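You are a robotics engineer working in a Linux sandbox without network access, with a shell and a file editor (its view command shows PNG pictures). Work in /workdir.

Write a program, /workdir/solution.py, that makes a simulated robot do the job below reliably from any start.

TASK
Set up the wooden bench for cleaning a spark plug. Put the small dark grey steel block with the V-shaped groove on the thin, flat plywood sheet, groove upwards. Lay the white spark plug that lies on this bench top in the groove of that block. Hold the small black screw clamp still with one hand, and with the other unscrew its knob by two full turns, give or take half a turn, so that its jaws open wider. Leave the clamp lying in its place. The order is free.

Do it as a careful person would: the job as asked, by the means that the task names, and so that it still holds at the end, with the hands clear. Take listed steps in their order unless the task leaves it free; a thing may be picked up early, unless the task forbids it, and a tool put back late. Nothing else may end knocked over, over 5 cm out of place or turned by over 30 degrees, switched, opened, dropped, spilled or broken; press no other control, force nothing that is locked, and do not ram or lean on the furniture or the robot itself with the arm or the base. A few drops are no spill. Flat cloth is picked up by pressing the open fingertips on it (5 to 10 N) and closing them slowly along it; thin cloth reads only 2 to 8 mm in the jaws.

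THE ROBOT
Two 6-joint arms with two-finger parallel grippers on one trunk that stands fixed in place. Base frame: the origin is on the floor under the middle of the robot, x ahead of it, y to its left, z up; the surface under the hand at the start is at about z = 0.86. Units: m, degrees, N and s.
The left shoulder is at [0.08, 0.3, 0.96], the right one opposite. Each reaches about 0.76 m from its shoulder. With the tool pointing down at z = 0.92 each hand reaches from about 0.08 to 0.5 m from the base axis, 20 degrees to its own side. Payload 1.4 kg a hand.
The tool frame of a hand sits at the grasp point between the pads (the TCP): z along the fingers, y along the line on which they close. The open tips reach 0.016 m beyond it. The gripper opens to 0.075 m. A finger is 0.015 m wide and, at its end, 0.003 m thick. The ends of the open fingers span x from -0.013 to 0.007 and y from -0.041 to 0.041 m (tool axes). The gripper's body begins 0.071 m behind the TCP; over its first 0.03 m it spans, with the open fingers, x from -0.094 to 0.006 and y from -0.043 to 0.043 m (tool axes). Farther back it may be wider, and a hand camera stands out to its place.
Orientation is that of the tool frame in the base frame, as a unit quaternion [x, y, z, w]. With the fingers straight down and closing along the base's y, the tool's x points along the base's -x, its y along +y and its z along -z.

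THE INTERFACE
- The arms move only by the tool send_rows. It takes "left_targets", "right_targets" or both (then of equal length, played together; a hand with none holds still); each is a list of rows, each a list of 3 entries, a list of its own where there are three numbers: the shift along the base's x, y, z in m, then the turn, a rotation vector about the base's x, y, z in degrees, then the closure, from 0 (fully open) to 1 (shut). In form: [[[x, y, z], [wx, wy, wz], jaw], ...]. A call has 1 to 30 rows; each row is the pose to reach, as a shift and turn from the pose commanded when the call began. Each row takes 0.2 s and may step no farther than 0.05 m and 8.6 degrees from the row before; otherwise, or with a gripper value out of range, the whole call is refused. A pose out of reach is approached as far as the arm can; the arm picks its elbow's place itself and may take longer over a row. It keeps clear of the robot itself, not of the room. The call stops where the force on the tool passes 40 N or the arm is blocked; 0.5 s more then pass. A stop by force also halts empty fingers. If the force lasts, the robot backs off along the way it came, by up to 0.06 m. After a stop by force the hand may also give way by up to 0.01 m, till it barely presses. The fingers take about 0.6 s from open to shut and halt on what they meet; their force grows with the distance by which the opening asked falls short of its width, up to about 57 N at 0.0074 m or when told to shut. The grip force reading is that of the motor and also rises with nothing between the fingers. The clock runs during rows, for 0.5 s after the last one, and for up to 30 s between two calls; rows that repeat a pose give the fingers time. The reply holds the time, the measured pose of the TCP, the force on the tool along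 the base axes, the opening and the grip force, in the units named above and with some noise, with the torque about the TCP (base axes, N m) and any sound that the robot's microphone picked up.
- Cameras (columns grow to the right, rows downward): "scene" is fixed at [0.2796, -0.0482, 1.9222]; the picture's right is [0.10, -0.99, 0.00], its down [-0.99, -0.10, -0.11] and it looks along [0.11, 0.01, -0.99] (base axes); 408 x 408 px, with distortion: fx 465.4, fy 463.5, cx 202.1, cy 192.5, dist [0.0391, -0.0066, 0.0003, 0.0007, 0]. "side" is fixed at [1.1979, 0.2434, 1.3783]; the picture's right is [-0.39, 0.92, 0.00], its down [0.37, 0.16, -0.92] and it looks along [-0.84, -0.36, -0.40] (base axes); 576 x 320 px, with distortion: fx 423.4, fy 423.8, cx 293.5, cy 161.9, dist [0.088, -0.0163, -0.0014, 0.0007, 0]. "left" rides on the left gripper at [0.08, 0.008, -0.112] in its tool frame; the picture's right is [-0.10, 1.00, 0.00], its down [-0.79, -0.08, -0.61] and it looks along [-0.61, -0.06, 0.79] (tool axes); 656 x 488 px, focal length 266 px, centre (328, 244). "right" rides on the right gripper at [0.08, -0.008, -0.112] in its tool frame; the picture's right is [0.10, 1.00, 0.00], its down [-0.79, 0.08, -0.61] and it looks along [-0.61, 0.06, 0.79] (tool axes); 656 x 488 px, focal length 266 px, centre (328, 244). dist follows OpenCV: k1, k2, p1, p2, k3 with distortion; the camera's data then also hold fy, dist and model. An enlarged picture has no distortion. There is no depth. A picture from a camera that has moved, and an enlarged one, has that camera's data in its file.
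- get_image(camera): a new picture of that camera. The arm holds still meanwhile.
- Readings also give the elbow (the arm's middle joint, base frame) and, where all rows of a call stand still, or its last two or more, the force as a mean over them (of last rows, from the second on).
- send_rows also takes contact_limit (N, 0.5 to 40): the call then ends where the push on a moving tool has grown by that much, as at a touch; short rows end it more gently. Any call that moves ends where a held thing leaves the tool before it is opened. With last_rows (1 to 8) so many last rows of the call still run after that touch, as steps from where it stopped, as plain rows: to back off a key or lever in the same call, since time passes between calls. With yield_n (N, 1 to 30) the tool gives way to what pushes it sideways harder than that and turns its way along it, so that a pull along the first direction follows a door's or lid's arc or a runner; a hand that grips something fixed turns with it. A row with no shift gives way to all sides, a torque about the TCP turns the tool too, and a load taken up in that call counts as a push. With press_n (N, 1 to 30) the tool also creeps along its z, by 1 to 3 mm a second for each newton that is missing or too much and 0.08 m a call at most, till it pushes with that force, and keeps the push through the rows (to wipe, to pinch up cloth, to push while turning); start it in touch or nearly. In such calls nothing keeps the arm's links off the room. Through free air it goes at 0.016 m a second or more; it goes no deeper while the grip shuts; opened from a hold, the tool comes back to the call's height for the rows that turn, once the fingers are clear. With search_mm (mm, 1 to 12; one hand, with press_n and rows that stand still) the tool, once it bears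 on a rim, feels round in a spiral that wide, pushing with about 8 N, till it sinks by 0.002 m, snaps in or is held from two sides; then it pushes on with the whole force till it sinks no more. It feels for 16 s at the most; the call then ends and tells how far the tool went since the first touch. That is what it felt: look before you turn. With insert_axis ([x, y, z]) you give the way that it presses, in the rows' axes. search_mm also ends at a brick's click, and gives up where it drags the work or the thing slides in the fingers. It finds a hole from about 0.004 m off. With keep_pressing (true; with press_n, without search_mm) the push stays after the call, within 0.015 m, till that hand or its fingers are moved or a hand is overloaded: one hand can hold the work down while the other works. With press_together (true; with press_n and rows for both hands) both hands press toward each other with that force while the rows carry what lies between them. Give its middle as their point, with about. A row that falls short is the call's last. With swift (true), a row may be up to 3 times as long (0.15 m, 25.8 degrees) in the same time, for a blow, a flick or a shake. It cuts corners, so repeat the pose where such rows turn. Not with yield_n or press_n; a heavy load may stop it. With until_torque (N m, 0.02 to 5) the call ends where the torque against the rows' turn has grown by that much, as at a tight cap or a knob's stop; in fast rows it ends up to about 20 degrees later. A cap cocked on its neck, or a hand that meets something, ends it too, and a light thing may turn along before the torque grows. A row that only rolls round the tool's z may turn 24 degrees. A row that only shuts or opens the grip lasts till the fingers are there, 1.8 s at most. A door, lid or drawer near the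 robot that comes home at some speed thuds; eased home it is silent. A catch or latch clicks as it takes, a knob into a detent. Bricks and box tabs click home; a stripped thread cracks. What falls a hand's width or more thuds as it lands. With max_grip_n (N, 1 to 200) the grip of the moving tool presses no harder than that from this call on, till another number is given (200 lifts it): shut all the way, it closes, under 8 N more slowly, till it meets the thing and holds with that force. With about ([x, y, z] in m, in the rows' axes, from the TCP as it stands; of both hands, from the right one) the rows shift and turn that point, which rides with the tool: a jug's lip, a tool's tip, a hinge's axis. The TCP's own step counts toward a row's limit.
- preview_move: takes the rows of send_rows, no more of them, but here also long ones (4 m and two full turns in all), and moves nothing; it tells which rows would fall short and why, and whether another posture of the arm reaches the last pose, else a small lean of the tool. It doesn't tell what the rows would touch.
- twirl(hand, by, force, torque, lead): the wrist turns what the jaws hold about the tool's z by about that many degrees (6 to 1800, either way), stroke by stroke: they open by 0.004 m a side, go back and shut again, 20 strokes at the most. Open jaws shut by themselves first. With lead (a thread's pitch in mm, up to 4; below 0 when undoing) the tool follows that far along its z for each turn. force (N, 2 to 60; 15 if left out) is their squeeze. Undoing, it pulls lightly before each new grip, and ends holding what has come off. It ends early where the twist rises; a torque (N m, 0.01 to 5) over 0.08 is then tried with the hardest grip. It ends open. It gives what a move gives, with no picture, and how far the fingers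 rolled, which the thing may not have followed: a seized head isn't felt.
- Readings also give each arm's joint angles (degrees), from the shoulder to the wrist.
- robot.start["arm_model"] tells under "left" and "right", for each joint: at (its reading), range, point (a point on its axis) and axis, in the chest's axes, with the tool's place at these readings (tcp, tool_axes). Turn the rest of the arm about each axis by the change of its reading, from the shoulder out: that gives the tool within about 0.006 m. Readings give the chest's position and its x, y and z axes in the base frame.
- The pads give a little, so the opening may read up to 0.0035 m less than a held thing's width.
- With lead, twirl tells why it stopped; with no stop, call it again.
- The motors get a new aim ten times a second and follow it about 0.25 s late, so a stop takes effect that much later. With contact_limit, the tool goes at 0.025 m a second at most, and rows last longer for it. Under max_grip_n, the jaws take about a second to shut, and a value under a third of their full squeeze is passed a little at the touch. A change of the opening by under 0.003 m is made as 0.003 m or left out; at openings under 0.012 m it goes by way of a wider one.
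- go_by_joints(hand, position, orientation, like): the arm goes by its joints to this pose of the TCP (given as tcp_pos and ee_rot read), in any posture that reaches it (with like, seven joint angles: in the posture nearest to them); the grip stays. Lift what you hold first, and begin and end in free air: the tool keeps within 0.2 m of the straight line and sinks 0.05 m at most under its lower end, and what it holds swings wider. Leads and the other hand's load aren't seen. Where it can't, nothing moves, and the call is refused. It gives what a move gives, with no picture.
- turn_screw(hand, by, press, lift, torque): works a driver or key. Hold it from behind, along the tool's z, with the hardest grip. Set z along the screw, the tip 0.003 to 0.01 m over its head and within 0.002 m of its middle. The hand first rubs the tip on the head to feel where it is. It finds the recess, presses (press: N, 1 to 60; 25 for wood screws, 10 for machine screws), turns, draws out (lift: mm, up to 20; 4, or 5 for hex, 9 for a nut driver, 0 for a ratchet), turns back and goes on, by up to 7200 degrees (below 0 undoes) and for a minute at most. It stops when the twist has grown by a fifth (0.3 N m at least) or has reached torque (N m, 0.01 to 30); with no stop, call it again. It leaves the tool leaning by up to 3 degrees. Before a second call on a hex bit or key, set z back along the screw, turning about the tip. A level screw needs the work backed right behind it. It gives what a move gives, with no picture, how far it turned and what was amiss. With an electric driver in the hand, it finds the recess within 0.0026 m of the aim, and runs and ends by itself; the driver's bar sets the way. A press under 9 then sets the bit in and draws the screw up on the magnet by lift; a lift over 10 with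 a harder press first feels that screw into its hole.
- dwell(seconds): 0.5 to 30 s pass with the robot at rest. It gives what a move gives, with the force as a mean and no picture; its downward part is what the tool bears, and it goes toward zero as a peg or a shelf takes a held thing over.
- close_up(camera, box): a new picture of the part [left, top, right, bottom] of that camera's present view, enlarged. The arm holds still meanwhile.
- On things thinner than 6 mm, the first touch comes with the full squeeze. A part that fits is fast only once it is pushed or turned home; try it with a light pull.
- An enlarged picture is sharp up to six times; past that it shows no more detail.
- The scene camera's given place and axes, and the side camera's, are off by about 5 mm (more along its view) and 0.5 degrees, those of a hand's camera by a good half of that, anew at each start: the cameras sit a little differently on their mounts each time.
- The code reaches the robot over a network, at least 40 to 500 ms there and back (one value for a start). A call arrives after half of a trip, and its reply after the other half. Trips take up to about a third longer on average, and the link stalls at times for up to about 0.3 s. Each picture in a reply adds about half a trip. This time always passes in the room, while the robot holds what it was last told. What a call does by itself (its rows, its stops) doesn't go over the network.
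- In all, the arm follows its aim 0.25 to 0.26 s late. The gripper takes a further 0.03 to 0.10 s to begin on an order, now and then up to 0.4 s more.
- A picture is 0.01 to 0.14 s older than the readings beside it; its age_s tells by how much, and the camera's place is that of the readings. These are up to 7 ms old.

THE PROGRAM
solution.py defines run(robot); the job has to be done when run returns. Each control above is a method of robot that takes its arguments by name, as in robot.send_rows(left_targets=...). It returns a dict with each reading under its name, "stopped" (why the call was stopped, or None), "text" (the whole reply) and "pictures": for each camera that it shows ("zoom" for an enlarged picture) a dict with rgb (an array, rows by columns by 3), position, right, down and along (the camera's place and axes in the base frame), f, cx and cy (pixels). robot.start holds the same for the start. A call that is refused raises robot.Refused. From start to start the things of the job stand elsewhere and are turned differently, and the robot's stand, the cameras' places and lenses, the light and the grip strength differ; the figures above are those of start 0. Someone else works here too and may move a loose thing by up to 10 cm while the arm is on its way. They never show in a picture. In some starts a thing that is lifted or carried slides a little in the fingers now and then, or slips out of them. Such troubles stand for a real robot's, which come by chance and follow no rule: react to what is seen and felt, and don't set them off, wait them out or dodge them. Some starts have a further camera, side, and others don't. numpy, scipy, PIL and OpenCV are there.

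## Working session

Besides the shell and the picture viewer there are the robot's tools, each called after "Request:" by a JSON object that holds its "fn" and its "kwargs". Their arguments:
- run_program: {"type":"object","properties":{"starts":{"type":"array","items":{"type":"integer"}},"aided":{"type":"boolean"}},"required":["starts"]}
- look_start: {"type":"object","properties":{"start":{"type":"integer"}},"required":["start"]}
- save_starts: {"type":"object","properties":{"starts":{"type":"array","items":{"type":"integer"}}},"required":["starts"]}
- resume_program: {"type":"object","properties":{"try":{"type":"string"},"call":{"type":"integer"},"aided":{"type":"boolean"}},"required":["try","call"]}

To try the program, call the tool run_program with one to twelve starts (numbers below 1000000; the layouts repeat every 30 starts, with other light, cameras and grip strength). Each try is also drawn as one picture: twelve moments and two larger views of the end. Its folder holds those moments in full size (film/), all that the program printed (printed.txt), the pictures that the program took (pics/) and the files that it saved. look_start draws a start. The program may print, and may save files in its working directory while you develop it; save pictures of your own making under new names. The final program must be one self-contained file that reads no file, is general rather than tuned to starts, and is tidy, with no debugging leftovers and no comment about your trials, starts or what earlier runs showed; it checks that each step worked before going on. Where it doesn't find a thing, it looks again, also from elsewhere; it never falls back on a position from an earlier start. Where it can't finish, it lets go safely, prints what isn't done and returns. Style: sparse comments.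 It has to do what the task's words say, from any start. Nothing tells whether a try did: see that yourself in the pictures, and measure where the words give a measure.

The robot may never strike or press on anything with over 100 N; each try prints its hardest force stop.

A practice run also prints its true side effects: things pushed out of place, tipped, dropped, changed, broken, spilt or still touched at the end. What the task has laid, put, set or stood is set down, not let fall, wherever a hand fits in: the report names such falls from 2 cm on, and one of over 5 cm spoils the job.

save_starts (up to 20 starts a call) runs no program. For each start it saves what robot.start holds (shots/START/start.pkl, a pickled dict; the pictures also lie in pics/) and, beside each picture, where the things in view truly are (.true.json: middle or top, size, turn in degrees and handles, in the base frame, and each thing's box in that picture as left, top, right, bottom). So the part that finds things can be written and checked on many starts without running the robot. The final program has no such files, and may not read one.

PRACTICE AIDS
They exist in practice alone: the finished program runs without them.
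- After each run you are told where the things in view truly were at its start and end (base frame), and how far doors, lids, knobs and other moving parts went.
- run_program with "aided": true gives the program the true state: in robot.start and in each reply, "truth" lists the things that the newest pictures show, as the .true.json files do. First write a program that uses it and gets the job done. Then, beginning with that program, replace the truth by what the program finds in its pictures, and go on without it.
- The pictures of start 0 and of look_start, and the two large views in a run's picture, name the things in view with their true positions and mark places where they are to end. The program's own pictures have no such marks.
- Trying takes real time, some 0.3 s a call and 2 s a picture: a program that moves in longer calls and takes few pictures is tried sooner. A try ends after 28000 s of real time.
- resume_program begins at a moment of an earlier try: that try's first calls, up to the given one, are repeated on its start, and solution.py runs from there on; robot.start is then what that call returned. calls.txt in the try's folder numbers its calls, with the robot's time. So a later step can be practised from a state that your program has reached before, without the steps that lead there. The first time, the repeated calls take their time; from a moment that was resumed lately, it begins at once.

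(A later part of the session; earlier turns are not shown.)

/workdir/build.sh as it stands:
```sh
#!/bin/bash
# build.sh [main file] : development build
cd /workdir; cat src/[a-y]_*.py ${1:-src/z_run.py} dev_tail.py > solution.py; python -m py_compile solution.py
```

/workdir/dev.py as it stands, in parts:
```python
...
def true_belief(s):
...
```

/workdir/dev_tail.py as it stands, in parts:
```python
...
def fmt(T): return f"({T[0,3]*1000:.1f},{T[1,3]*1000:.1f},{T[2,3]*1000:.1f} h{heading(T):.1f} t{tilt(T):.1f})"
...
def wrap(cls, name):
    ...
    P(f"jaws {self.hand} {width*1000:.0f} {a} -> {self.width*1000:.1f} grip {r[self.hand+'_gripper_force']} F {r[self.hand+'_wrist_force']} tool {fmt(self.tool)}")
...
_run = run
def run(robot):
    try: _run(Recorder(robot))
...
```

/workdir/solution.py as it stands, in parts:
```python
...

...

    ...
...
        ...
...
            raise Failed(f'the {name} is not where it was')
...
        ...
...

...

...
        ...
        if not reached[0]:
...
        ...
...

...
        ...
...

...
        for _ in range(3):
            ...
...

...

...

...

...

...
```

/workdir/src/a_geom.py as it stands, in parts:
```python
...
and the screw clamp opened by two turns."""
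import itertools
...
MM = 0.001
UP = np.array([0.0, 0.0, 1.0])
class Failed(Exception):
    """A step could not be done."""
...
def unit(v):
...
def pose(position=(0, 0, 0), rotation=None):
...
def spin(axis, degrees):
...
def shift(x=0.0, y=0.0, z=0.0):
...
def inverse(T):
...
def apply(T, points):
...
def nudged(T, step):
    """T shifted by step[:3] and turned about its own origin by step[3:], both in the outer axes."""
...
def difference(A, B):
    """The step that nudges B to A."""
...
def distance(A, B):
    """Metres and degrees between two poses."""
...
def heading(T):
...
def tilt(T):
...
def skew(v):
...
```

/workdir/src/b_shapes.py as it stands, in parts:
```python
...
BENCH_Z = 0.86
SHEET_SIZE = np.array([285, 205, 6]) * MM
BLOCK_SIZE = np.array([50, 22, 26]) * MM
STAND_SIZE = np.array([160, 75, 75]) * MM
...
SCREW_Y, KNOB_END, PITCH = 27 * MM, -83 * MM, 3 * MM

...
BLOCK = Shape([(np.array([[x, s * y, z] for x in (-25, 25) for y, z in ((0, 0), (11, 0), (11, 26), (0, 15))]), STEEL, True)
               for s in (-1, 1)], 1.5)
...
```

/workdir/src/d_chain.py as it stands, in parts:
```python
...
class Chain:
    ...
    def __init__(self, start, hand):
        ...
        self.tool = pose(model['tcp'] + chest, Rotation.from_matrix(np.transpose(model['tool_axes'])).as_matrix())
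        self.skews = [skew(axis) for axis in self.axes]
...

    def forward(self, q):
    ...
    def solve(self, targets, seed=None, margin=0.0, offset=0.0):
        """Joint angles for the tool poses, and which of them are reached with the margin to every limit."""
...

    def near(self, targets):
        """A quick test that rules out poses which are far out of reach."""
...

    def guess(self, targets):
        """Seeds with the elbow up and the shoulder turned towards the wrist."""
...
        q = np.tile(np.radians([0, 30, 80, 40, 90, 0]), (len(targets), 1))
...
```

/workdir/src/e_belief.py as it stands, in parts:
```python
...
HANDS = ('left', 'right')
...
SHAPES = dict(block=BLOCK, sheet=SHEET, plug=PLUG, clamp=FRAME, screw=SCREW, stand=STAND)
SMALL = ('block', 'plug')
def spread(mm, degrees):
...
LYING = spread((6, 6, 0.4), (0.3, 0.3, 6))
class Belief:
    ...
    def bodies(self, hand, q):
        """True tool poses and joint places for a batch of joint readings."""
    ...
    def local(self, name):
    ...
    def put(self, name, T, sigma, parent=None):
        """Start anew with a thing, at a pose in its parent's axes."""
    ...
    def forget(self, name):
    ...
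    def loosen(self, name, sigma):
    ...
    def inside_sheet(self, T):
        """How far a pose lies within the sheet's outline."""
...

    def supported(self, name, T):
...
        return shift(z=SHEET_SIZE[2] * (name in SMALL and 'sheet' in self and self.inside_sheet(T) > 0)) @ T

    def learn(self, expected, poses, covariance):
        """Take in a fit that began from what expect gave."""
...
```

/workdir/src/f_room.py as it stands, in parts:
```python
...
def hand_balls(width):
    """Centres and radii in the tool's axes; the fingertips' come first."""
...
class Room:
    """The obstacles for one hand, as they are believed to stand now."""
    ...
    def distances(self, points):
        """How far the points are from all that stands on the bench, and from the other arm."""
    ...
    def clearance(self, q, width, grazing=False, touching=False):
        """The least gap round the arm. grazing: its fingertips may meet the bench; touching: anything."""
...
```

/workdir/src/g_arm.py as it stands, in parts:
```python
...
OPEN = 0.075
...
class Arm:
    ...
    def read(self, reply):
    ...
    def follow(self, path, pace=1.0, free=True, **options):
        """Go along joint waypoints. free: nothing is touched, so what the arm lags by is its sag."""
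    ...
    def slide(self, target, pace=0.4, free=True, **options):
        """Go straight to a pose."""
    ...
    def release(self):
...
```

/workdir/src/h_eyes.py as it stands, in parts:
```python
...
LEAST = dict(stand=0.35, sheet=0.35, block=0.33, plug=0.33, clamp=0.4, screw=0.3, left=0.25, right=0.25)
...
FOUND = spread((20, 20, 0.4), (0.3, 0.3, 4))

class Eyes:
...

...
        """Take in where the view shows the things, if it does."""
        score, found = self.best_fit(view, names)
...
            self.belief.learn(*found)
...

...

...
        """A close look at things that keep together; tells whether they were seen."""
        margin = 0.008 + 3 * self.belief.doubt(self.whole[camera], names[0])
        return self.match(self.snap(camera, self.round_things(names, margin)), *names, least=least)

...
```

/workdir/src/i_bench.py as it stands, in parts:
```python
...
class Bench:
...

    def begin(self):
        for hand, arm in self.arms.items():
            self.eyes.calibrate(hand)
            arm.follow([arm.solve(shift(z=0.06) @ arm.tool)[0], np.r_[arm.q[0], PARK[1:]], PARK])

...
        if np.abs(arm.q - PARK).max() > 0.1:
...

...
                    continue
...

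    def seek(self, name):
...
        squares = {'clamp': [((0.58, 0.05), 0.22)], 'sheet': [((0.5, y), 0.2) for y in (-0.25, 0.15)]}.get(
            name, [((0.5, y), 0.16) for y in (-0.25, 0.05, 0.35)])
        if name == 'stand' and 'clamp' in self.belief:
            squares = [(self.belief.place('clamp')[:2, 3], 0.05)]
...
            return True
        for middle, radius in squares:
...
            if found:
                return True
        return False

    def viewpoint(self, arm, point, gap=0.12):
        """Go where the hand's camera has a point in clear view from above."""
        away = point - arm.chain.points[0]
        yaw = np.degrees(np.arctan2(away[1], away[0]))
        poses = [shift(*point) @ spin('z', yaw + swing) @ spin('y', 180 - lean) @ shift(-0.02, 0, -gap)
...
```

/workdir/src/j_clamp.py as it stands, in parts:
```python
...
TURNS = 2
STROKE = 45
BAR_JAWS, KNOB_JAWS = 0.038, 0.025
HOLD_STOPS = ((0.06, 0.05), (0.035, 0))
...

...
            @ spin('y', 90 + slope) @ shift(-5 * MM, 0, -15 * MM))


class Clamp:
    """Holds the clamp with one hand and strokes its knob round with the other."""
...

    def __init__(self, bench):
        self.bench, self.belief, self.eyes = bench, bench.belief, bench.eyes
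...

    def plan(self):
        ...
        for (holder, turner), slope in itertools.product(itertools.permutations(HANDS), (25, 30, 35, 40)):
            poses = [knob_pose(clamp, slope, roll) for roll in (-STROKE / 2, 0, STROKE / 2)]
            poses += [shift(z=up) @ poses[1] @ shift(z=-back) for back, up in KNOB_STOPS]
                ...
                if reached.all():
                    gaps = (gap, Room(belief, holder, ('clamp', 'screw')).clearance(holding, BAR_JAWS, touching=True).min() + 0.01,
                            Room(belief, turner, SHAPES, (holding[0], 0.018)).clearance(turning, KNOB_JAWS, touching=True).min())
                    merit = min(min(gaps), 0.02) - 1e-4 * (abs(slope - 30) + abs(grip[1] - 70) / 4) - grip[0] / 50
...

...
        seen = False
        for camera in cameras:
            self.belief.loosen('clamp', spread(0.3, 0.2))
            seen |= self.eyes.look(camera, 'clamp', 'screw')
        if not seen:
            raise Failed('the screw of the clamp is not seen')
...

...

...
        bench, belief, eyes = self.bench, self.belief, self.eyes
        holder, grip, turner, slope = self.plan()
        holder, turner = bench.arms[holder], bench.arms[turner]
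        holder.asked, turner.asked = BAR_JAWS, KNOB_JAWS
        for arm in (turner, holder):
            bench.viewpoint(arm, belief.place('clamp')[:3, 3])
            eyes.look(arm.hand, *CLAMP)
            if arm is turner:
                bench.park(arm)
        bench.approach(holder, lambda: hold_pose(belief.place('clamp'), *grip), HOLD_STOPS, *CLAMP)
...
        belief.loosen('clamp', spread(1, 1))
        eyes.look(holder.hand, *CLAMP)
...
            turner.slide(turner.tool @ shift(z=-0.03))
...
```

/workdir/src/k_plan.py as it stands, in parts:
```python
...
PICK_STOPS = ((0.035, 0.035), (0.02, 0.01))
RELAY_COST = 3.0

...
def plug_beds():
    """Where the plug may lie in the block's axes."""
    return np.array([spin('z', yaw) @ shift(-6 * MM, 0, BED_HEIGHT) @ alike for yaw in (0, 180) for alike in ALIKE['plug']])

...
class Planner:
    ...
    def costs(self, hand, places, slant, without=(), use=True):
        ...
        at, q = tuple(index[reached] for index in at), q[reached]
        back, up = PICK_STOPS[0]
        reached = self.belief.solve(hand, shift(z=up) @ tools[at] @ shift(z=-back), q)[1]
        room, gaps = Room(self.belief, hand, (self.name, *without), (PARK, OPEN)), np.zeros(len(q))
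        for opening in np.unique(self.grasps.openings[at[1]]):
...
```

```bash
cd /workdir && python - <<'E'
s=open('src/d_chain.py').read()
s=s.replace('''        self.skews = [skew(axis) for axis in self.axes]
''','''        self.skews = [skew(axis) for axis in self.axes]
        fifth, sixth = apply(inverse(self.tool), self.points[4:])
        self.wrist = np.r_[sixth[:2], fifth[2], 1]
        joints = np.vstack([self.points[1:4], (self.tool @ self.wrist)[:3]])
        self.length = np.linalg.norm(np.diff(joints, axis=0), axis=1).sum()
''')
a=s.index('    def wrists(');b=s.index('    def guess(')
s=s[:a]+'''    def near(self, targets):
        """A quick test that rules out poses which are far out of reach."""
        away = (targets @ self.wrist)[..., :3] - self.points[1]
        return (np.linalg.norm(away, axis=-1) < self.length) & ((unit(away) * targets[..., :3, 0]).sum(-1) < 0.7)

'''+s[b:]
s=s.replace("away = self.wrists(targets) - self.points[0]","away = (targets @ self.wrist)[:, :3] - self.points[0]")
open('src/d_chain.py','w').write(s)

s=open('src/e_belief.py').read()
a=s.index('    def supported(');b=s.index('    def learn(')
s=s[:a]+'''    def supported(self, name, T):
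        """A pose on the bench, raised where the block or the sheet lies under it."""
        if name == 'plug' and 'block' in self:
            block = self.place('block')
            if (np.abs(apply(inverse(block), T[:3, 3])) < BLOCK_SIZE / 2 + 5 * MM)[:2].all():
                return shift(z=block[2, 3] + BED_HEIGHT - T[2, 3]) @ T
        return shift(z=SHEET_SIZE[2] * (name in SMALL and 'sheet' in self and self.inside_sheet(T) > 0)) @ T

'''+s[b:]
open('src/e_belief.py','w').write(s)

s=open('src/b_shapes.py').read()
s=s.replace("SCREW_Y, KNOB_END","BED_HEIGHT = 28.5 * MM\nSCREW_Y, KNOB_END")
open('src/b_shapes.py','w').write(s)

s=open('src/k_mover.py').read()
s=s.replace("HEX_IN_GROOVE = shift(z=28.5 * MM)\n","").replace("[HEX_IN_GROOVE @ spin('z', yaw) @ shift(-6 * MM) @ alike","[spin('z', yaw) @ shift(-6 * MM, 0, BED_HEIGHT) @ alike")
open('src/k_plan.py','w').write(s)
import os;os.remove('src/k_mover.py')

s=open('src/h_eyes.py').read()
s=s.replace('''FOUND = ''','''SURE = dict(stand=0.55, sheet=0.55, block=0.4, plug=0.42, clamp=0.55)
FOUND = ''')
s=s.replace('''    def match(self, view, *names):''','''    def match(self, view, *names, least=LEAST):''').replace('''        if score > LEAST[names[0]]:
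            self.belief.learn(*found)
        return score > LEAST[names[0]]''','''        if score > least[names[0]]:
            self.belief.learn(*found)
        return score > least[names[0]]''')
s=s.replace('''    def look(self, camera, *names):''','''    def look(self, camera, *names, least=LEAST):''').replace("self.round_things(names, margin)), *names)","self.round_things(names, margin)), *names, least=least)")
open('src/h_eyes.py','w').write(s)

s=open('src/i_bench.py').read()
a=s.index('    def begin(');b=s.index('    def viewpoint(')
s=s[:a]+'''    def begin(self):
        for hand, arm in self.arms.items():
            self.eyes.calibrate(hand)
            arm.follow([arm.solve(shift(z=0.06) @ arm.tool)[0], np.r_[arm.q[0], PARK[1:]], PARK])

    def withdraw(self, arm):
        """Let go, back out along the fingers and park."""
        if np.abs(arm.q - PARK).max() > 0.1:
            arm.release()
            q, reached = self.belief.solve(arm.hand, [arm.tool @ shift(z=-back) for back in np.arange(1, 9) * 5 * MM], arm.q, 0)
            if reached[0]:
                arm.follow(q[reached], 0.4)
            self.park(arm)

    def survey(self, names):
        """See whether the things are where they are believed to be, and seek those that are not."""
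        for name in names:
            if name in self.belief:
                self.belief.loosen(name, LYING)
                if any(self.eyes.look(camera, name, least=SURE) for camera in self.eyes.fixed):
                    continue
            if not self.seek(name):
                raise Failed(f'the {name} is not found')

    def seek(self, name):
        """Find a thing anew, with the fixed cameras or else with the hands'; tells whether it was found."""
        squares = {'clamp': [((0.58, 0.05), 0.22)], 'sheet': [((0.5, y), 0.2) for y in (-0.25, 0.15)]}.get(
            name, [((0.5, y), 0.16) for y in (-0.25, 0.05, 0.35)])
        if name == 'stand' and 'clamp' in self.belief:
            squares = [(self.belief.place('clamp')[:2, 3], 0.05)]
        if any(self.eyes.find(name, camera, squares) for camera in self.eyes.fixed):
            return True
        for middle, radius in squares:
            arm = self.arms[HANDS[int(middle[1] < 0)]]
            self.viewpoint(arm, np.r_[middle, BENCH_Z], 0.2)
            found = self.eyes.find(name, arm.hand, [(middle, radius)])
            self.park(arm)
            if found:
                return True
        return False

'''+s[b:]
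s=s.replace("gap=0.12, turned=0","gap=0.12").replace("away[0])) + turned","away[0]))")
open('src/i_bench.py','w').write(s)

s=open('src/j_clamp.py').read()
s=s.replace("BAR_JAWS, KNOB_JAWS = 0.038, 0.025","BAR_JAWS, KNOB_JAWS = 0.038, 0.025")
a=s.index('def knob_pose(');b=s.index('class Clamp')
s=s[:a]+'''def knob_pose(screw, slope, roll=0):
    """A hand that slopes down to the knob and is rolled about the screw; its tips keep just above the stand."""
    return (screw @ shift(KNOB_END + 7 * MM, SCREW_Y) @ spin('x', roll) @ shift(z=-2.5 * MM)
            @ spin('y', 90 + slope) @ shift(-5 * MM, 0, -15 * MM))


'''+s[b:]
s=s.replace("knob_pose(belief, slope, roll) for roll in (-STROKE","knob_pose(clamp, slope, roll) for roll in (-STROKE")
s=s.replace("BAR_JAWS, 1).min()","BAR_JAWS, touching=True).min()").replace("KNOB_JAWS, 1).min()","KNOB_JAWS, touching=True).min()")
s=s.replace('''        self.begun = None
''','''        self.begun, self.travel = None, 0.0
''')
a=s.index('    def measure(')
s=s[:a]+'''    def measure(self, cameras, doubt):
        """Find how far the screw has come out; returns the turns that are left to do."""
        self.belief.put('screw', shift(-(self.begun or 0) - self.travel), spread((doubt / MM, 0.05, 0.05), 0.02), 'clamp')
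        seen = False
        for camera in cameras:
            self.belief.loosen('clamp', spread(0.3, 0.2))
            seen |= self.eyes.look(camera, 'clamp', 'screw')
        if not seen:
            raise Failed('the screw of the clamp is not seen')
        out = -self.belief.local('screw')[0, 3]
        self.begun = out if self.begun is None else self.begun
        self.travel = out - self.begun
        return TURNS - self.travel / PITCH

    def done(self):
        self.bench.survey(('clamp', 'stand'))
        return abs(self.measure(self.eyes.fixed, 2.5 * MM)) < 0.3

    def do(self):
        bench, belief, eyes = self.bench, self.belief, self.eyes
        holder, grip, turner, slope = self.plan()
        holder, turner = bench.arms[holder], bench.arms[turner]
        holder.asked, turner.asked = BAR_JAWS, KNOB_JAWS
        for arm in (turner, holder):
            bench.viewpoint(arm, belief.place('clamp')[:3, 3])
            eyes.look(arm.hand, *CLAMP)
            if arm is turner:
                bench.park(arm)
        bench.approach(holder, lambda: hold_pose(belief.place('clamp'), *grip), HOLD_STOPS, *CLAMP)
        holder.grip(25)
        if not 0.013 < holder.width < 0.023:
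            raise Failed('the frame of the clamp is not in the jaws')
        belief.loosen('clamp', spread(1, 1))
        eyes.look(holder.hand, *CLAMP)
        left = TURNS - self.travel / PITCH
        for _ in range(5):
            bench.approach(turner, lambda: knob_pose(belief.place('screw'), slope), KNOB_STOPS, *CLAMP)
            self.stroke(turner, slope, 360 * np.clip(left, -1, 1.2))
            turner.slide(turner.tool @ shift(z=-0.03))
            left = self.measure(eyes.fixed + list(HANDS), 1.5 * MM)
            if abs(left) < 0.12:
                break
        bench.withdraw(turner)
        bench.withdraw(holder)

    def stroke(self, arm, slope, degrees):
        """Turn the knob open by so many degrees (shut, if below 0); ends early where the jaws keep missing it."""
        def arc(begin, end):
            screw = self.belief.place('screw') @ shift(deeper, 0, -deeper / 2)
            return [knob_pose(screw, slope, roll) for roll in np.linspace(begin, end, 6)[1:]]

        count = int(np.ceil(abs(degrees) / STROKE))
        half, roll, deeper = degrees / count / 2, 0, 0
        while count and deeper < 7 * MM:
            arm.follow(arm.solve(arc(roll, half)), 0.7)
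            arm.settle(arc(roll, half)[-1], 1.5 * MM, 2)
            arm.grip(12)
            if 0.013 < arm.width < 0.02:
                arm.follow(arm.solve(arc(half, -half)), 0.7, free=False)
                gained = 2 * half / 360 * PITCH
                self.belief.anchors['screw'] = shift(-gained) @ self.belief.anchors['screw']
                self.travel, roll, count = self.travel + gained, -half, count - 1
            else:
                roll, deeper = half, deeper + 2 * MM
            arm.release()
        arm.follow(arm.solve(arc(roll, 0)), 0.7)


'''
s=s.replace('''opens its knob''','''opens its knob''').replace('''    """Holds the clamp with one hand and strokes its knob round with the other."""
''','''    """Holds the clamp with one hand and strokes its knob round with the other."""
    words = 'the clamp is not unscrewed by two turns'
''')
open('src/j_clamp.py','w').write(s)
E
cat > src/l_carry.py <<'E'
# ---------------------------------------------------------------- carrying a thing

CARRY, HOVER = 0.018, 0.02
HELD = spread((3, 0.4, 3), (2, 6, 1))


class Carrier:
    """Picks a thing up, carries it low over the bench and sets it down on its base."""
    name = base = None

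    def __init__(self, bench):
        self.bench, self.belief, self.eyes = bench, bench.belief, bench.eyes
        self.planner = Planner(self.belief, self.name)

    def bring(self, goals, prices):
        belief, name = self.belief, self.name
        move, final = self.planner.plan(goals, prices, (self.base,) * (self.base in SMALL))
        self.planner.shunned[move.hand][move.grasp] += 0.5
        arm, base = self.bench.arms[move.hand], self.base if final else None
        place = inverse(belief.place(base)) @ move.goal
        home = self.pick(arm, move.grasp)
        try:
            self.carry(arm, move.goal, base)
            self.align(arm, place, base)
        except Failed:
            if self.holds(arm):
                self.carry(arm, home, None)
                self.set_down(arm, home)
            raise
        else:
            self.set_down(arm, belief.place(base) @ place)
        finally:
            if belief.parents[name] == arm.hand:
                belief.forget(name)
        self.bench.withdraw(arm)

    def holds(self, arm):
        return abs(arm.width - self.width) < 4.5 * MM

    def pick(self, arm, number):
        """Grasp the thing and lift it; returns where it lay."""
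        belief, name = self.belief, self.name
        grasp, self.width, arm.asked = (values[number] for values in self.planner.grasps)
        self.bench.viewpoint(arm, belief.place(name)[:3, 3], 0.1)
        if not self.eyes.look(arm.hand, name):
            raise Failed(f'the {name} is not where it was')
        self.bench.approach(arm, lambda: belief.place(name) @ grasp, PICK_STOPS, name)
        arm.grip(30)
        if not self.holds(arm):
            raise Failed(f'the {name} is not in the jaws')
        home, self.meant = belief.place(name), inverse(grasp)
        off = difference(inverse(arm.tool) @ home, self.meant) * [1, 0, 1, 0, 1, 0]
        belief.put(name, nudged(self.meant, off), HELD, arm.hand)
        return home

    def hand_for(self, T):
        """The hand's pose that has the held thing at T. The jaws keep it in their plane."""
        return T @ inverse(nudged(self.meant, difference(self.belief.local(self.name), self.meant) * [1, 1, 1, 0, 1, 0]))

    def way(self, arm, goal, base):
        """Joint waypoints to above the goal: as low and as straight as the things on the bench allow."""
        belief, room = self.belief, self.bench.room(arm, (base,) * (base in SMALL))
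        end, reached = belief.solve(arm.hand, shift(z=HOVER) @ self.hand_for(goal), margin=np.radians(2))
        if not reached[0]:
            raise Failed(f'the place for the {self.name} is out of reach')
        share = np.linspace(0, 1, 30)
        seeds = np.linspace(arm.q, end[0], len(share))
        tools = belief.bodies(arm.hand, seeds)[0]
        load = np.vstack([apply(belief.local(self.name), SHAPES[self.name].points[::5]), hand_balls(arm.width)[0][:4]])
        around = load @ tools[:, :3, :3].transpose(0, 2, 1)
        first, last = tools[[0, -1], :3, 3]
        hang, length = -around[..., 2].min(1), np.linalg.norm(last - first)
        ramps = 0.5 * np.maximum(np.array([share, 1 - share]) * length - [[0], [0.07]], 0)
        low = np.max([np.full(len(share), BENCH_Z + CARRY), first[2] - hang[0] - ramps[0], last[2] - hang[-1] - ramps[1]], 0)
        bump, ways = np.minimum(1.5 * np.sin(np.pi * share), 1), []
        for lift, swerve in itertools.product((0, 0.015, 0.03, 0.1), np.arange(-0.12, 0.13, 0.02)):
            tools[:, :3, 3] = first + share[:, None] * (last - first) + swerve * bump[:, None] * unit(np.cross(last - first, UP))
            tools[:, 2, 3] = np.interp(share, (0, 0.9, 1), (0, 0, 1)) * (last[2] - low[-1] - hang[-1]) + low + hang + lift * bump
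            q, reached = belief.solve(arm.hand, tools, seeds, np.radians(1))
            if reached.all() and np.abs(np.diff(q, axis=0)).max() < 0.4:
                gaps = np.minimum(room.distances(around + tools[:, None, :3, 3]).min(1), room.clearance(q, arm.width, True))
                if gaps.min() > min(gaps[[0, -1]].min() - 3 * MM, 4 * MM):
                    ways.append((abs(swerve) + 4 * lift + 8 * np.maximum(0.018 - gaps, 0).mean() * 5, q))
        if not ways:
            raise Failed(f'there is no free way for the {self.name}')
        return min(ways, key=lambda way: way[0])[1]

    def carry(self, arm, goal, base):
        bottom = apply(self.belief.place(self.name), SHAPES[self.name].corners)[:, 2].min()
        if bottom < BENCH_Z + CARRY - 5 * MM:
            arm.slide(shift(z=CARRY) @ arm.tool, 0.3)
        if self.holds(arm):
            arm.follow(self.way(arm, goal, base)[1:], 0.6)
        if not self.holds(arm):
            raise Failed(f'the {self.name} has slipped')

    def align(self, arm, place, base):
        """Look at the held thing and its base until the one is above its place on the other."""
        for _ in range(3):
            self.eyes.look(arm.hand, self.name)
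            cameras = [arm.hand] if base in SMALL else self.eyes.fixed + [arm.hand]
            if base and not any(self.eyes.look(camera, base) for camera in cameras):
                raise Failed(f'the {base} is not where it was')
            hover = shift(z=HOVER) @ self.hand_for(self.belief.place(base) @ place)
            if distance(hover, arm.tool)[0] < 5 * MM:
                return
            arm.slide(hover)

    def set_down(self, arm, goal):
        hand = self.hand_for(goal)
        arm.slide(shift(z=8 * MM) @ hand)
        arm.settle(shift(z=8 * MM) @ hand)
        arm.slide(shift(z=-2 * MM) @ hand, 0.15, free=False)
        arm.release()
        self.belief.put(self.name, shift(*goal[:3, 3]) @ spin('z', heading(goal)), spread((3, 3, 0.6), (0.5, 0.5, 3)))


class BlockCarrier(Carrier):
    name, base = 'block', 'sheet'
    words = 'the block does not stand on the sheet'

    def done(self):
        self.bench.survey(('sheet', 'block'))
        block = self.belief.place('block')
        return tilt(block) < 10 and min(self.belief.inside_sheet(block @ pose(corner)) for corner in BLOCK.corners) > 3 * MM

    def do(self):
        with suppress(Failed):
            self.bench.survey(('plug',))
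        self.bring(*block_goals(self.belief))


class PlugCarrier(Carrier):
    name, base = 'plug', 'block'
    words = 'the plug does not lie in the groove'

    def done(self):
        self.bench.survey(('block', 'plug'))
        plug = inverse(self.belief.place('block')) @ self.belief.place('plug')
        return (np.abs(plug[:3, 3] - BED_HEIGHT * UP) < (0.02, 0.005, 0.006)).all() and abs(plug[0, 0]) > 0.97

    def do(self):
        self.bring(self.belief.place('block') @ plug_beds(), 0)


E
cat > src/z_run.py <<'E'
# ---------------------------------------------------------------- the job

TRIES = 6


def attempt(bench, step):
    """Work at a step until it is seen to be done; tells whether it is."""
    for count in range(TRIES + 1):
        try:
            if step.done():
                return True
            if count < TRIES:
                step.do()
        except Failed as trouble:
            print(f'Trouble: {trouble}.')
            for arm in sorted(bench.arms.values(), key=lambda arm: not arm.asked):
                bench.withdraw(arm)
    return False


def run(robot):
    bench = Bench(robot)
    bench.begin()
    steps = Clamp(bench), BlockCarrier(bench), PlugCarrier(bench)
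    bench.survey(('clamp', 'stand', 'sheet', 'block', 'plug'))
    for step in steps:
        if not attempt(bench, step):
            print(f'Not done: {step.words}.')
E
sed -i 's/^import itertools$/import itertools\nfrom contextlib import suppress/' src/a_geom.py
python - <<'E'
s=open('/workdir/dev_tail.py').read()
s=s.replace("_run = run\n",'''@wrap(Planner, 'plan')
def _(old, self, *a):
    m, fin = old(self, *a); G = self.grasps.poses[m.grasp]
    P('PLAN', self.name, m.hand, f'cost {m.cost:.1f} w{self.grasps.widths[m.grasp]}', 'pick', fmt(self.belief.place(self.name) @ G), 'drop', fmt(m.goal @ G), 'goal', fmt(m.goal), 'final', fin)
    return m, fin
@wrap(Clamp, 'measure')
def _(old, self, *a):
    guess = self.travel; left = old(self, *a); P(f'MEASURE counted {guess*1000:.2f} seen {self.travel*1000:.2f}'); return left
@wrap(Carrier, 'set_down')
def _(old, self, arm, goal):
    d = difference(self.belief.local(self.name), self.meant); P('SET DOWN', self.name, fmt(goal), 'in hand', d[:3]*1000, np.degrees(d[3:]), 'width', arm.width)
    old(self, arm, goal)
@wrap(Failed, '__init__')
def _(old, self, *a):
    P('FAILED', *a); old(self, *a)
_run = run
''')
open('/workdir/dev_tail.py','w').write(s)
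E
cat > exp_main.py <<'E'
def run(robot):
    bench = Bench(robot)
    bench.begin()
    bench.survey(('clamp', 'stand', 'sheet', 'block', 'plug'))
    for step in BlockCarrier(bench), PlugCarrier(bench):
        for k in range(3):
            try:
                if step.done(): break
                step.do()
            except Failed as trouble:
                print(trouble)
                for arm in bench.arms.values(): bench.withdraw(arm)
E
./build.sh exp_main.py && cat > t12.py <<'E'
exec(open('dev.py').read())
class Fake:
    def __init__(s,B,h): s.hand=h;s.width=.02;s.B=B;s.q=PARK;s.other=None
class FB:
    def __init__(s,B): s.belief=B;s.eyes=None
    def room(s,arm,without=()): return Room(s.belief,arm.hand,without,(PARK,OPEN))
for s in map(int,sys.argv[1:]) if len(sys.argv)>1 else range(30):
    st,P,B=true_belief(s);out=f'{s}:';t0=time.time()
    try:
        for C in (BlockCarrier,PlugCarrier):
            name=C.name
            for k in range(3):
                c=C(FB(B));pl=c.planner
                g=block_goals(B) if name=='block' else (B.place('block')@plug_beds(),0,('block',))
                m,fin=pl.plan(*g);G=pl.grasps.poses[m.grasp]
                arm=Fake(B,m.hand);arm.width=pl.grasps.widths[m.grasp];arm.q=B.solve(m.hand,shift(z=CARRY)@B.place(name)@G,margin=0)[0][0]
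                c.meant=inverse(G);B.put(name,inverse(G),HELD,m.hand)
                q=c.way(arm,m.goal,C.base if fin else None);T=B.bodies(m.hand,q)[0]@inverse(G)
                bot=np.array([apply(t,SHAPES[name].corners)[:,2].min() for t in T])-.86
                gap=FB(B).room(arm,('block',) if fin else ()).clearance(q,arm.width,True).min()
                out+=f" | {name[0]}{m.hand[0]} h{bot.min()*1000:.0f}..{np.median(bot)*1000:.0f}..{bot.max()*1000:.0f} tilt{max(tilt(t) for t in T):.0f} x{(T[:,0,3].min()-P['stand'][0,3])*1000:.0f} gap{gap*1000:.0f}"
                B.put(name,shift(*m.goal[:3,3])@spin('z',heading(m.goal)),LYING)
                if fin:break
    except Failed as e: out+=' FAILED '+str(e)
    print(out,f'{time.time()-t0:.0f}s',flush=True)
E
python t12.py
```

```text
0: | br h17..18..26 tilt31 x-85 gap4 | pr h18..18..45 tilt1 x-145 gap27 4s
1: | br h18..18..26 tilt0 x-229 gap26 | pr h18..20..44 tilt15 x-132 gap26 4s
2: | br h18..26..26 tilt3 x-137 gap17 | pl h18..18..45 tilt0 x-135 gap32 2s
3: | bl h18..18..26 tilt0 x-128 gap38 FAILED the place for the plug is out of reach 2s
4: | bl h18..26..26 tilt3 x-158 gap35 | pl h18..18..45 tilt2 x-152 gap25 3s
5: | br h18..18..26 tilt19 x-134 gap14 FAILED the place for the plug is out of reach 2s
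6: | br h18..18..26 tilt1 x-175 gap59 | pl h18..18..19 tilt15 x-106 gap42 FAILED there is no free way for the plug 3s
7: | br h18..18..26 tilt8 x-176 gap29 | pl h17..18..45 tilt18 x-168 gap17 4s
8: | br h18..24..26 tilt3 x-68 gap30 | pl h17..18..45 tilt8 x-162 gap38 2s
9: | bl h18..26..26 tilt4 x-155 gap51 | pl h18..18..45 tilt3 x-154 gap34 4s
10: | br h18..18..26 tilt0 x-164 gap34 | pl h18..18..20 tilt2 x-161 gap20 | pr h18..23..44 tilt15 x-161 gap50 6s
11: | bl h18..18..26 tilt7 x-136 gap30 | pl h18..18..45 tilt0 x-130 gap29 2s
12: | br h18..18..26 tilt5 x-139 gap31 | pr h18..18..45 tilt4 x-126 gap19 2s
13: | br h18..18..26 tilt2 x-140 gap46 | pr h18..18..45 tilt0 x-152 gap35 3s
14: | br h18..18..26 tilt3 x-170 gap22 | pr h18..18..44 tilt15 x-136 gap38 3s
15: | br h18..18..26 tilt0 x-130 gap22 | pr h18..18..44 tilt15 x-162 gap34 3s
16: | br h18..18..26 tilt1 x-145 gap21 | pl h18..18..20 tilt2 x-162 gap17 | pr h18..18..44 tilt15 x-162 gap59 5s
17: | br h18..18..26 tilt8 x-181 gap43 | pl h18..18..45 tilt0 x-166 gap15 3s
18: | br h18..18..26 tilt0 x-165 gap30 | pl h18..18..45 tilt0 x-132 gap28 3s
19: | br h18..18..26 tilt0 x-175 gap43 | pl h18..18..45 tilt9 x-130 gap17 2s
20: | br h18..18..26 tilt3 x-172 gap39 | pr h18..18..44 tilt15 x-160 gap27 3s
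21: | br h18..25..26 tilt0 x-145 gap29 | pl h18..25..45 tilt2 x-148 gap28 3s
22: | bl h18..18..26 tilt2 x-146 gap19 | pl h18..18..45 tilt0 x-150 gap36 3s
23: | br h18..18..26 tilt6 x-114 gap46 | pr h18..18..45 tilt6 x-156 gap34 3s
24: | br h18..18..26 tilt7 x-183 gap35 FAILED the place for the plug is out of reach 3s
25: | br h18..18..26 tilt2 x-173 gap51 FAILED the place for the plug is out of reach 2s
26: | bl h18..23..26 tilt12 x-134 gap39 | pl h18..18..44 tilt15 x-187 gap31 3s
27: | br h18..18..26 tilt6 x-179 gap55 | pl h17..18..45 tilt10 x-171 gap38 3s
28: | br h18..18..26 tilt1 x-179 gap29 | pr h18..18..44 tilt15 x-136 gap32 3s
29: | br h18..18..26 tilt0 x-145 gap20 | pr h18..18..45 tilt6 x-141 gap32 3s
```

```bash
cd /workdir && python - <<'E'
s=open('src/k_plan.py').read()
s=s.replace('''        back, up = PICK_STOPS[0]
        reached = self.belief.solve(hand, shift(z=up) @ tools[at] @ shift(z=-back), q)[1]
''','''        (back, up), farther = PICK_STOPS[0], shift(z=HOVER) @ tools[at]
        reached = self.belief.solve(hand, shift(z=up) @ tools[at] @ shift(z=-back), q)[1]
        farther[:, :3, 3] += 0.012 * unit(farther[:, :3, 3] - chain.points[1])
        reached &= self.belief.solve(hand, farther, q, np.radians(2))[1]
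''').replace("RELAY_COST = 3.0","CARRY, HOVER = 0.018, 0.02\nRELAY_COST = 3.0")
open('src/k_plan.py','w').write(s)
s=open('src/l_carry.py').read()
s=s.replace("CARRY, HOVER = 0.018, 0.02\n","")
a=s.index("    def way(");b=s.index("    def carry(")
s=s[:a]+'''    def way(self, arm, goal, base):
        """Joint waypoints to above the goal: as low, level and straight as the things on the bench allow."""
        belief, room = self.belief, self.bench.room(arm, (base,) * (base in SMALL))
        end, reached = belief.solve(arm.hand, shift(z=HOVER) @ self.hand_for(goal), margin=np.radians(2))
        if not reached[0]:
            raise Failed(f'the place for the {self.name} is out of reach')
        share = np.linspace(0, 1, 30)
        seeds = np.linspace(arm.q, end[0], len(share))
        swung = belief.bodies(arm.hand, seeds)[0]
        ups = np.einsum('nij,nj->ni', swung[:, :3, :3], unit(np.linspace(swung[0, 2, :3], swung[-1, 2, :3], len(share))))
        load = np.vstack([apply(belief.local(self.name), SHAPES[self.name].points[::5]), hand_balls(arm.width)[0][:4]])
        line, bump = np.linspace(swung[0, :3, 3], swung[-1, :3, 3], len(share)), np.minimum(1.5 * np.sin(np.pi * share), 1)
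        across, length = unit(np.cross(line[-1] - line[0], UP)), np.linalg.norm(line[-1] - line[0])
        front, ways = min(line[:, 0].min(), self.planner.front() - 0.06), []
        for levelled, lift, swerve in itertools.product((1, 0), (0, 0.015, 0.04, 0.1), np.arange(-0.12, 0.13, 0.02)):
            tools = np.array([nudged(T, np.r_[0, 0, 0, levelled * np.cross(up, UP)]) for T, up in zip(swung, ups)])
            around = load @ tools[:, :3, :3].transpose(0, 2, 1)
            lowest = BENCH_Z + CARRY - around[..., 2].min(1)
            ramps = line[[0, -1], 2:] - lowest[[0, -1], None], length * np.array([share, 1 - share]) - [[0], [0.07]]
            tools[:, :3, 3] = line + swerve * bump[:, None] * across
            tools[:, 2, 3] = lowest + lift * bump + np.maximum(ramps[0] - 0.5 * np.maximum(ramps[1], 0), 0).max(0)
            cost = abs(swerve) + 3 * lift + 0.06 * (1 - levelled) + 3 * max(front - tools[:, 0, 3].min(), 0)
            if ways and cost > min(way[0] for way in ways):
                continue
            q, reached = belief.solve(arm.hand, tools, seeds, np.radians(1))
            gaps = np.minimum(room.distances(around + tools[:, None, :3, 3]).min(1), room.clearance(q, arm.width, True))
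            if reached.all() and np.abs(np.diff(q, axis=0)).max() < 0.4 and gaps.min() > min(*gaps[[0, -1]] - 3 * MM, 4 * MM):
                ways.append((cost + 40 * np.maximum(0.016 - gaps, 0).mean(), q))
        if not ways:
            raise Failed(f'there is no free way for the {self.name}')
        return min(ways, key=lambda way: way[0])[1]

'''+s[b:]
open('src/l_carry.py','w').write(s)
E
(python t12.py $(seq 0 14) > /tmp/a.txt & python t12.py $(seq 15 29) > /tmp/b.txt; wait); cat /tmp/a.txt /tmp/b.txt | awk '/FAILED/ || /tilt(1[6-9]|[2-9][0-9])/ || /x-(19|2)[0-9]/ || /gap[0-9] / || /\|.*\|.*\|/ || /h1[0-9]\.\.[3-9]/'
```

```text
0: | br h18..20..26 tilt2 x-55 gap4 | pr h18..18..45 tilt0 x-137 gap31 4s
1: | br h18..18..26 tilt0 x-210 gap22 | pr h18..20..44 tilt15 x-132 gap27 4s
5: | br h18..18..26 tilt0 x-117 gap14 | pl h18..18..20 tilt0 x-152 gap16 | pr h18..18..45 tilt0 x-133 gap55 5s
6: | br h18..18..26 tilt0 x-175 gap58 | pl h18..18..19 tilt30 x-149 gap56 | pr h18..18..44 tilt30 x-151 gap36 4s
10: | br h18..18..26 tilt0 x-164 gap34 | pl h18..18..20 tilt0 x-161 gap19 | pr h18..18..45 tilt0 x-161 gap49 6s
16: | br h18..18..26 tilt0 x-133 gap21 | pl h18..18..20 tilt0 x-162 gap20 | pr h18..18..45 tilt0 x-162 gap59 4s
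19: | br h18..18..26 tilt29 x-205 gap43 | pl h18..18..44 tilt15 x-143 gap21 3s
```

```bash
cd /workdir && ./build.sh exp_main.py
```

```text
(no output)
```

Request:
{"fn": "run_program", "kwargs": {"starts": [13,2]}}

```text
start 13: the program ran to its end; ended at 215 s after 122 calls; force stops 0; side effects: none; picture: runs/015_start13/film.png
truly, at the start (base frame, m): vee block middle [0.46, 0.009, 0.873], turned 107.0 degrees; plywood backing board middle [0.534, -0.249, 0.863], turned -96.0 degrees; spark plug middle [0.441, 0.094, 0.869], turned -177.0 degrees; small screw clamp middle [0.599, 0.045, 0.944], turned 180.0 degrees; small screw clamp knob middle [0.528, 0.072, 0.944], turned to 0.0 degrees (shut -2880.0, open 3360.0); drivers drawer middle [0.585, -0.46, 0.728], slid to 0.0 (shut 0.0, open 0.35); small screw clamp screw middle [0.585, 0.072, 0.944], slid to -0.0 (shut -0.024, open 0.028); salt block middle [0.6, 0.059, 0.897], turned -90.0 degrees; left batten screw middle [0.715, 0.24, 0.904], slid to 0.0 (shut 0.0, open 0.02); steel parts dish middle [0.715, 0.42, 0.876], turned -90.0 degrees; middle batten screw middle [0.715, 0.17, 0.904], slid to 0.0 (shut 0.0, open 0.02); bits drawer middle [0.585, 0.05, 0.728], slid to 0.0 (shut 0.0, open 0.35); pack H release button middle [0.732, -0.187, 0.881], slid to -0.0 (shut 0.0, open 0.003); trimmer spares drawer middle [0.585, 0.56, 0.728], slid to 0.0 (shut 0.0, open 0.35); spliced cable piece middle [0.75, -0.38, 0.864], turned -87.0 degrees; right batten screw middle [0.715, 0.1, 0.884], slid to 0.02 (shut 0.0, open 0.02)
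truly, at the end (base frame, m): vee block middle [0.448, -0.054, 0.873], turned 113.0 degrees; plywood backing board middle [0.534, -0.249, 0.863], turned -96.0 degrees; spark plug middle [0.446, 0.094, 0.869], turned -176.0 degrees; small screw clamp middle [0.6, 0.045, 0.944], turned 179.0 degrees; small screw clamp knob middle [0.53, 0.074, 0.944], turned to -4.4 degrees (shut -2880.0, open 3360.0)
truly, parts that move: small screw clamp knob turns from -2880 (shut) to 3360 (open) degrees: 0 at the start, -4.4 to 0.8 on the way, -4.4 at the end; drivers drawer slides from 0 (shut) to 350 (open) mm: 0 at the start, 0 to 0 on the way, 0 at the end; small screw clamp screw slides from -24 (shut) to 28 (open) mm: -0 at the start, -0 to -0 on the way, -0 at the end; left batten screw slides from 0 (shut) to 20 (open) mm: 0 at the start, 0 to 0 on the way, 0 at the end; middle batten screw slides from 0 (shut) to 20 (open) mm: 0 at the start, 0 to 0 on the way, 0 at the end; bits drawer slides from 0 (shut) to 350 (open) mm: 0 at the start, 0 to 0 on the way, 0 at the end; pack H release button slides from 0 (shut) to 3 (open) mm: -0 at the start, -0 to -0 on the way, -0 at the end; trimmer spares drawer slides from 0 (shut) to 350 (open) mm: 0 at the start, 0 to 0 on the way, 0 at the end
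the block is not where it was
the block is not where it was
the block is not where it was
the block is not where it was
the block is not where it was
the block is not where it was

start 2: the program ran to its end; ended at 159 s after 89 calls; force stops 0; side effects: none; picture: runs/015_start2/film.png
truly, at the start (base frame, m): vee block middle [0.526, 0.05, 0.873], turned -38.0 degrees; plywood backing board middle [0.571, -0.149, 0.863], turned -94.0 degrees; spark plug middle [0.607, 0.274, 0.869], turned -156.0 degrees; small screw clamp middle [0.649, 0.045, 0.944], turned 180.0 degrees; small screw clamp knob middle [0.578, 0.072, 0.944], turned to 0.0 degrees (shut -2880.0, open 3360.0); drivers drawer middle [0.635, -0.46, 0.728], slid to 0.0 (shut 0.0, open 0.35); small screw clamp screw middle [0.635, 0.072, 0.944], slid to -0.0 (shut -0.024, open 0.028); salt block middle [0.65, 0.059, 0.897], turned -90.0 degrees; left batten screw middle [0.765, 0.24, 0.904], slid to 0.0 (shut 0.0, open 0.02); bits drawer middle [0.635, 0.05, 0.728], slid to 0.0 (shut 0.0, open 0.35); trimmer spares drawer middle [0.635, 0.56, 0.728], slid to 0.0 (shut 0.0, open 0.35); steel parts dish middle [0.765, 0.42, 0.876], turned -90.0 degrees; middle batten screw middle [0.765, 0.17, 0.904], slid to 0.0 (shut 0.0, open 0.02); pack H release button middle [0.782, -0.187, 0.881], slid to -0.0 (shut 0.0, open 0.003); spliced cable piece middle [0.8, -0.38, 0.864], turned -87.0 degrees; right batten screw middle [0.765, 0.1, 0.884], slid to 0.02 (shut 0.0, open 0.02)
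truly, at the end (base frame, m): vee block middle [0.554, -0.088, 0.879], turned -125.0 degrees; plywood backing board middle [0.571, -0.149, 0.863], turned -95.0 degrees; spark plug middle [0.559, -0.093, 0.894], turned 145.0 degrees; small screw clamp middle [0.649, 0.045, 0.944], turned 180.0 degrees; small screw clamp knob middle [0.578, 0.072, 0.944], turned to 0.0 degrees (shut -2880.0, open 3360.0)
truly, parts that move: small screw clamp knob turns from -2880 (shut) to 3360 (open) degrees: 0 at the start, 0 to 0 on the way, 0 at the end; drivers drawer slides from 0 (shut) to 350 (open) mm: 0 at the start, 0 to 0 on the way, 0 at the end; small screw clamp screw slides from -24 (shut) to 28 (open) mm: -0 at the start, -0 to -0 on the way, -0 at the end; left batten screw slides from 0 (shut) to 20 (open) mm: 0 at the start, 0 to 0 on the way, 0 at the end; bits drawer slides from 0 (shut) to 350 (open) mm: 0 at the start, 0 to 0 on the way, 0 at the end; trimmer spares drawer slides from 0 (shut) to 350 (open) mm: 0 at the start, 0 to 0 on the way, 0 at the end; middle batten screw slides from 0 (shut) to 20 (open) mm: 0 at the start, 0 to 0 on the way, 0 at the end; pack H release button slides from 0 (shut) to 3 (open) mm: -0 at the start, -0 to -0 on the way, -0 at the end
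the block is out of reach
```

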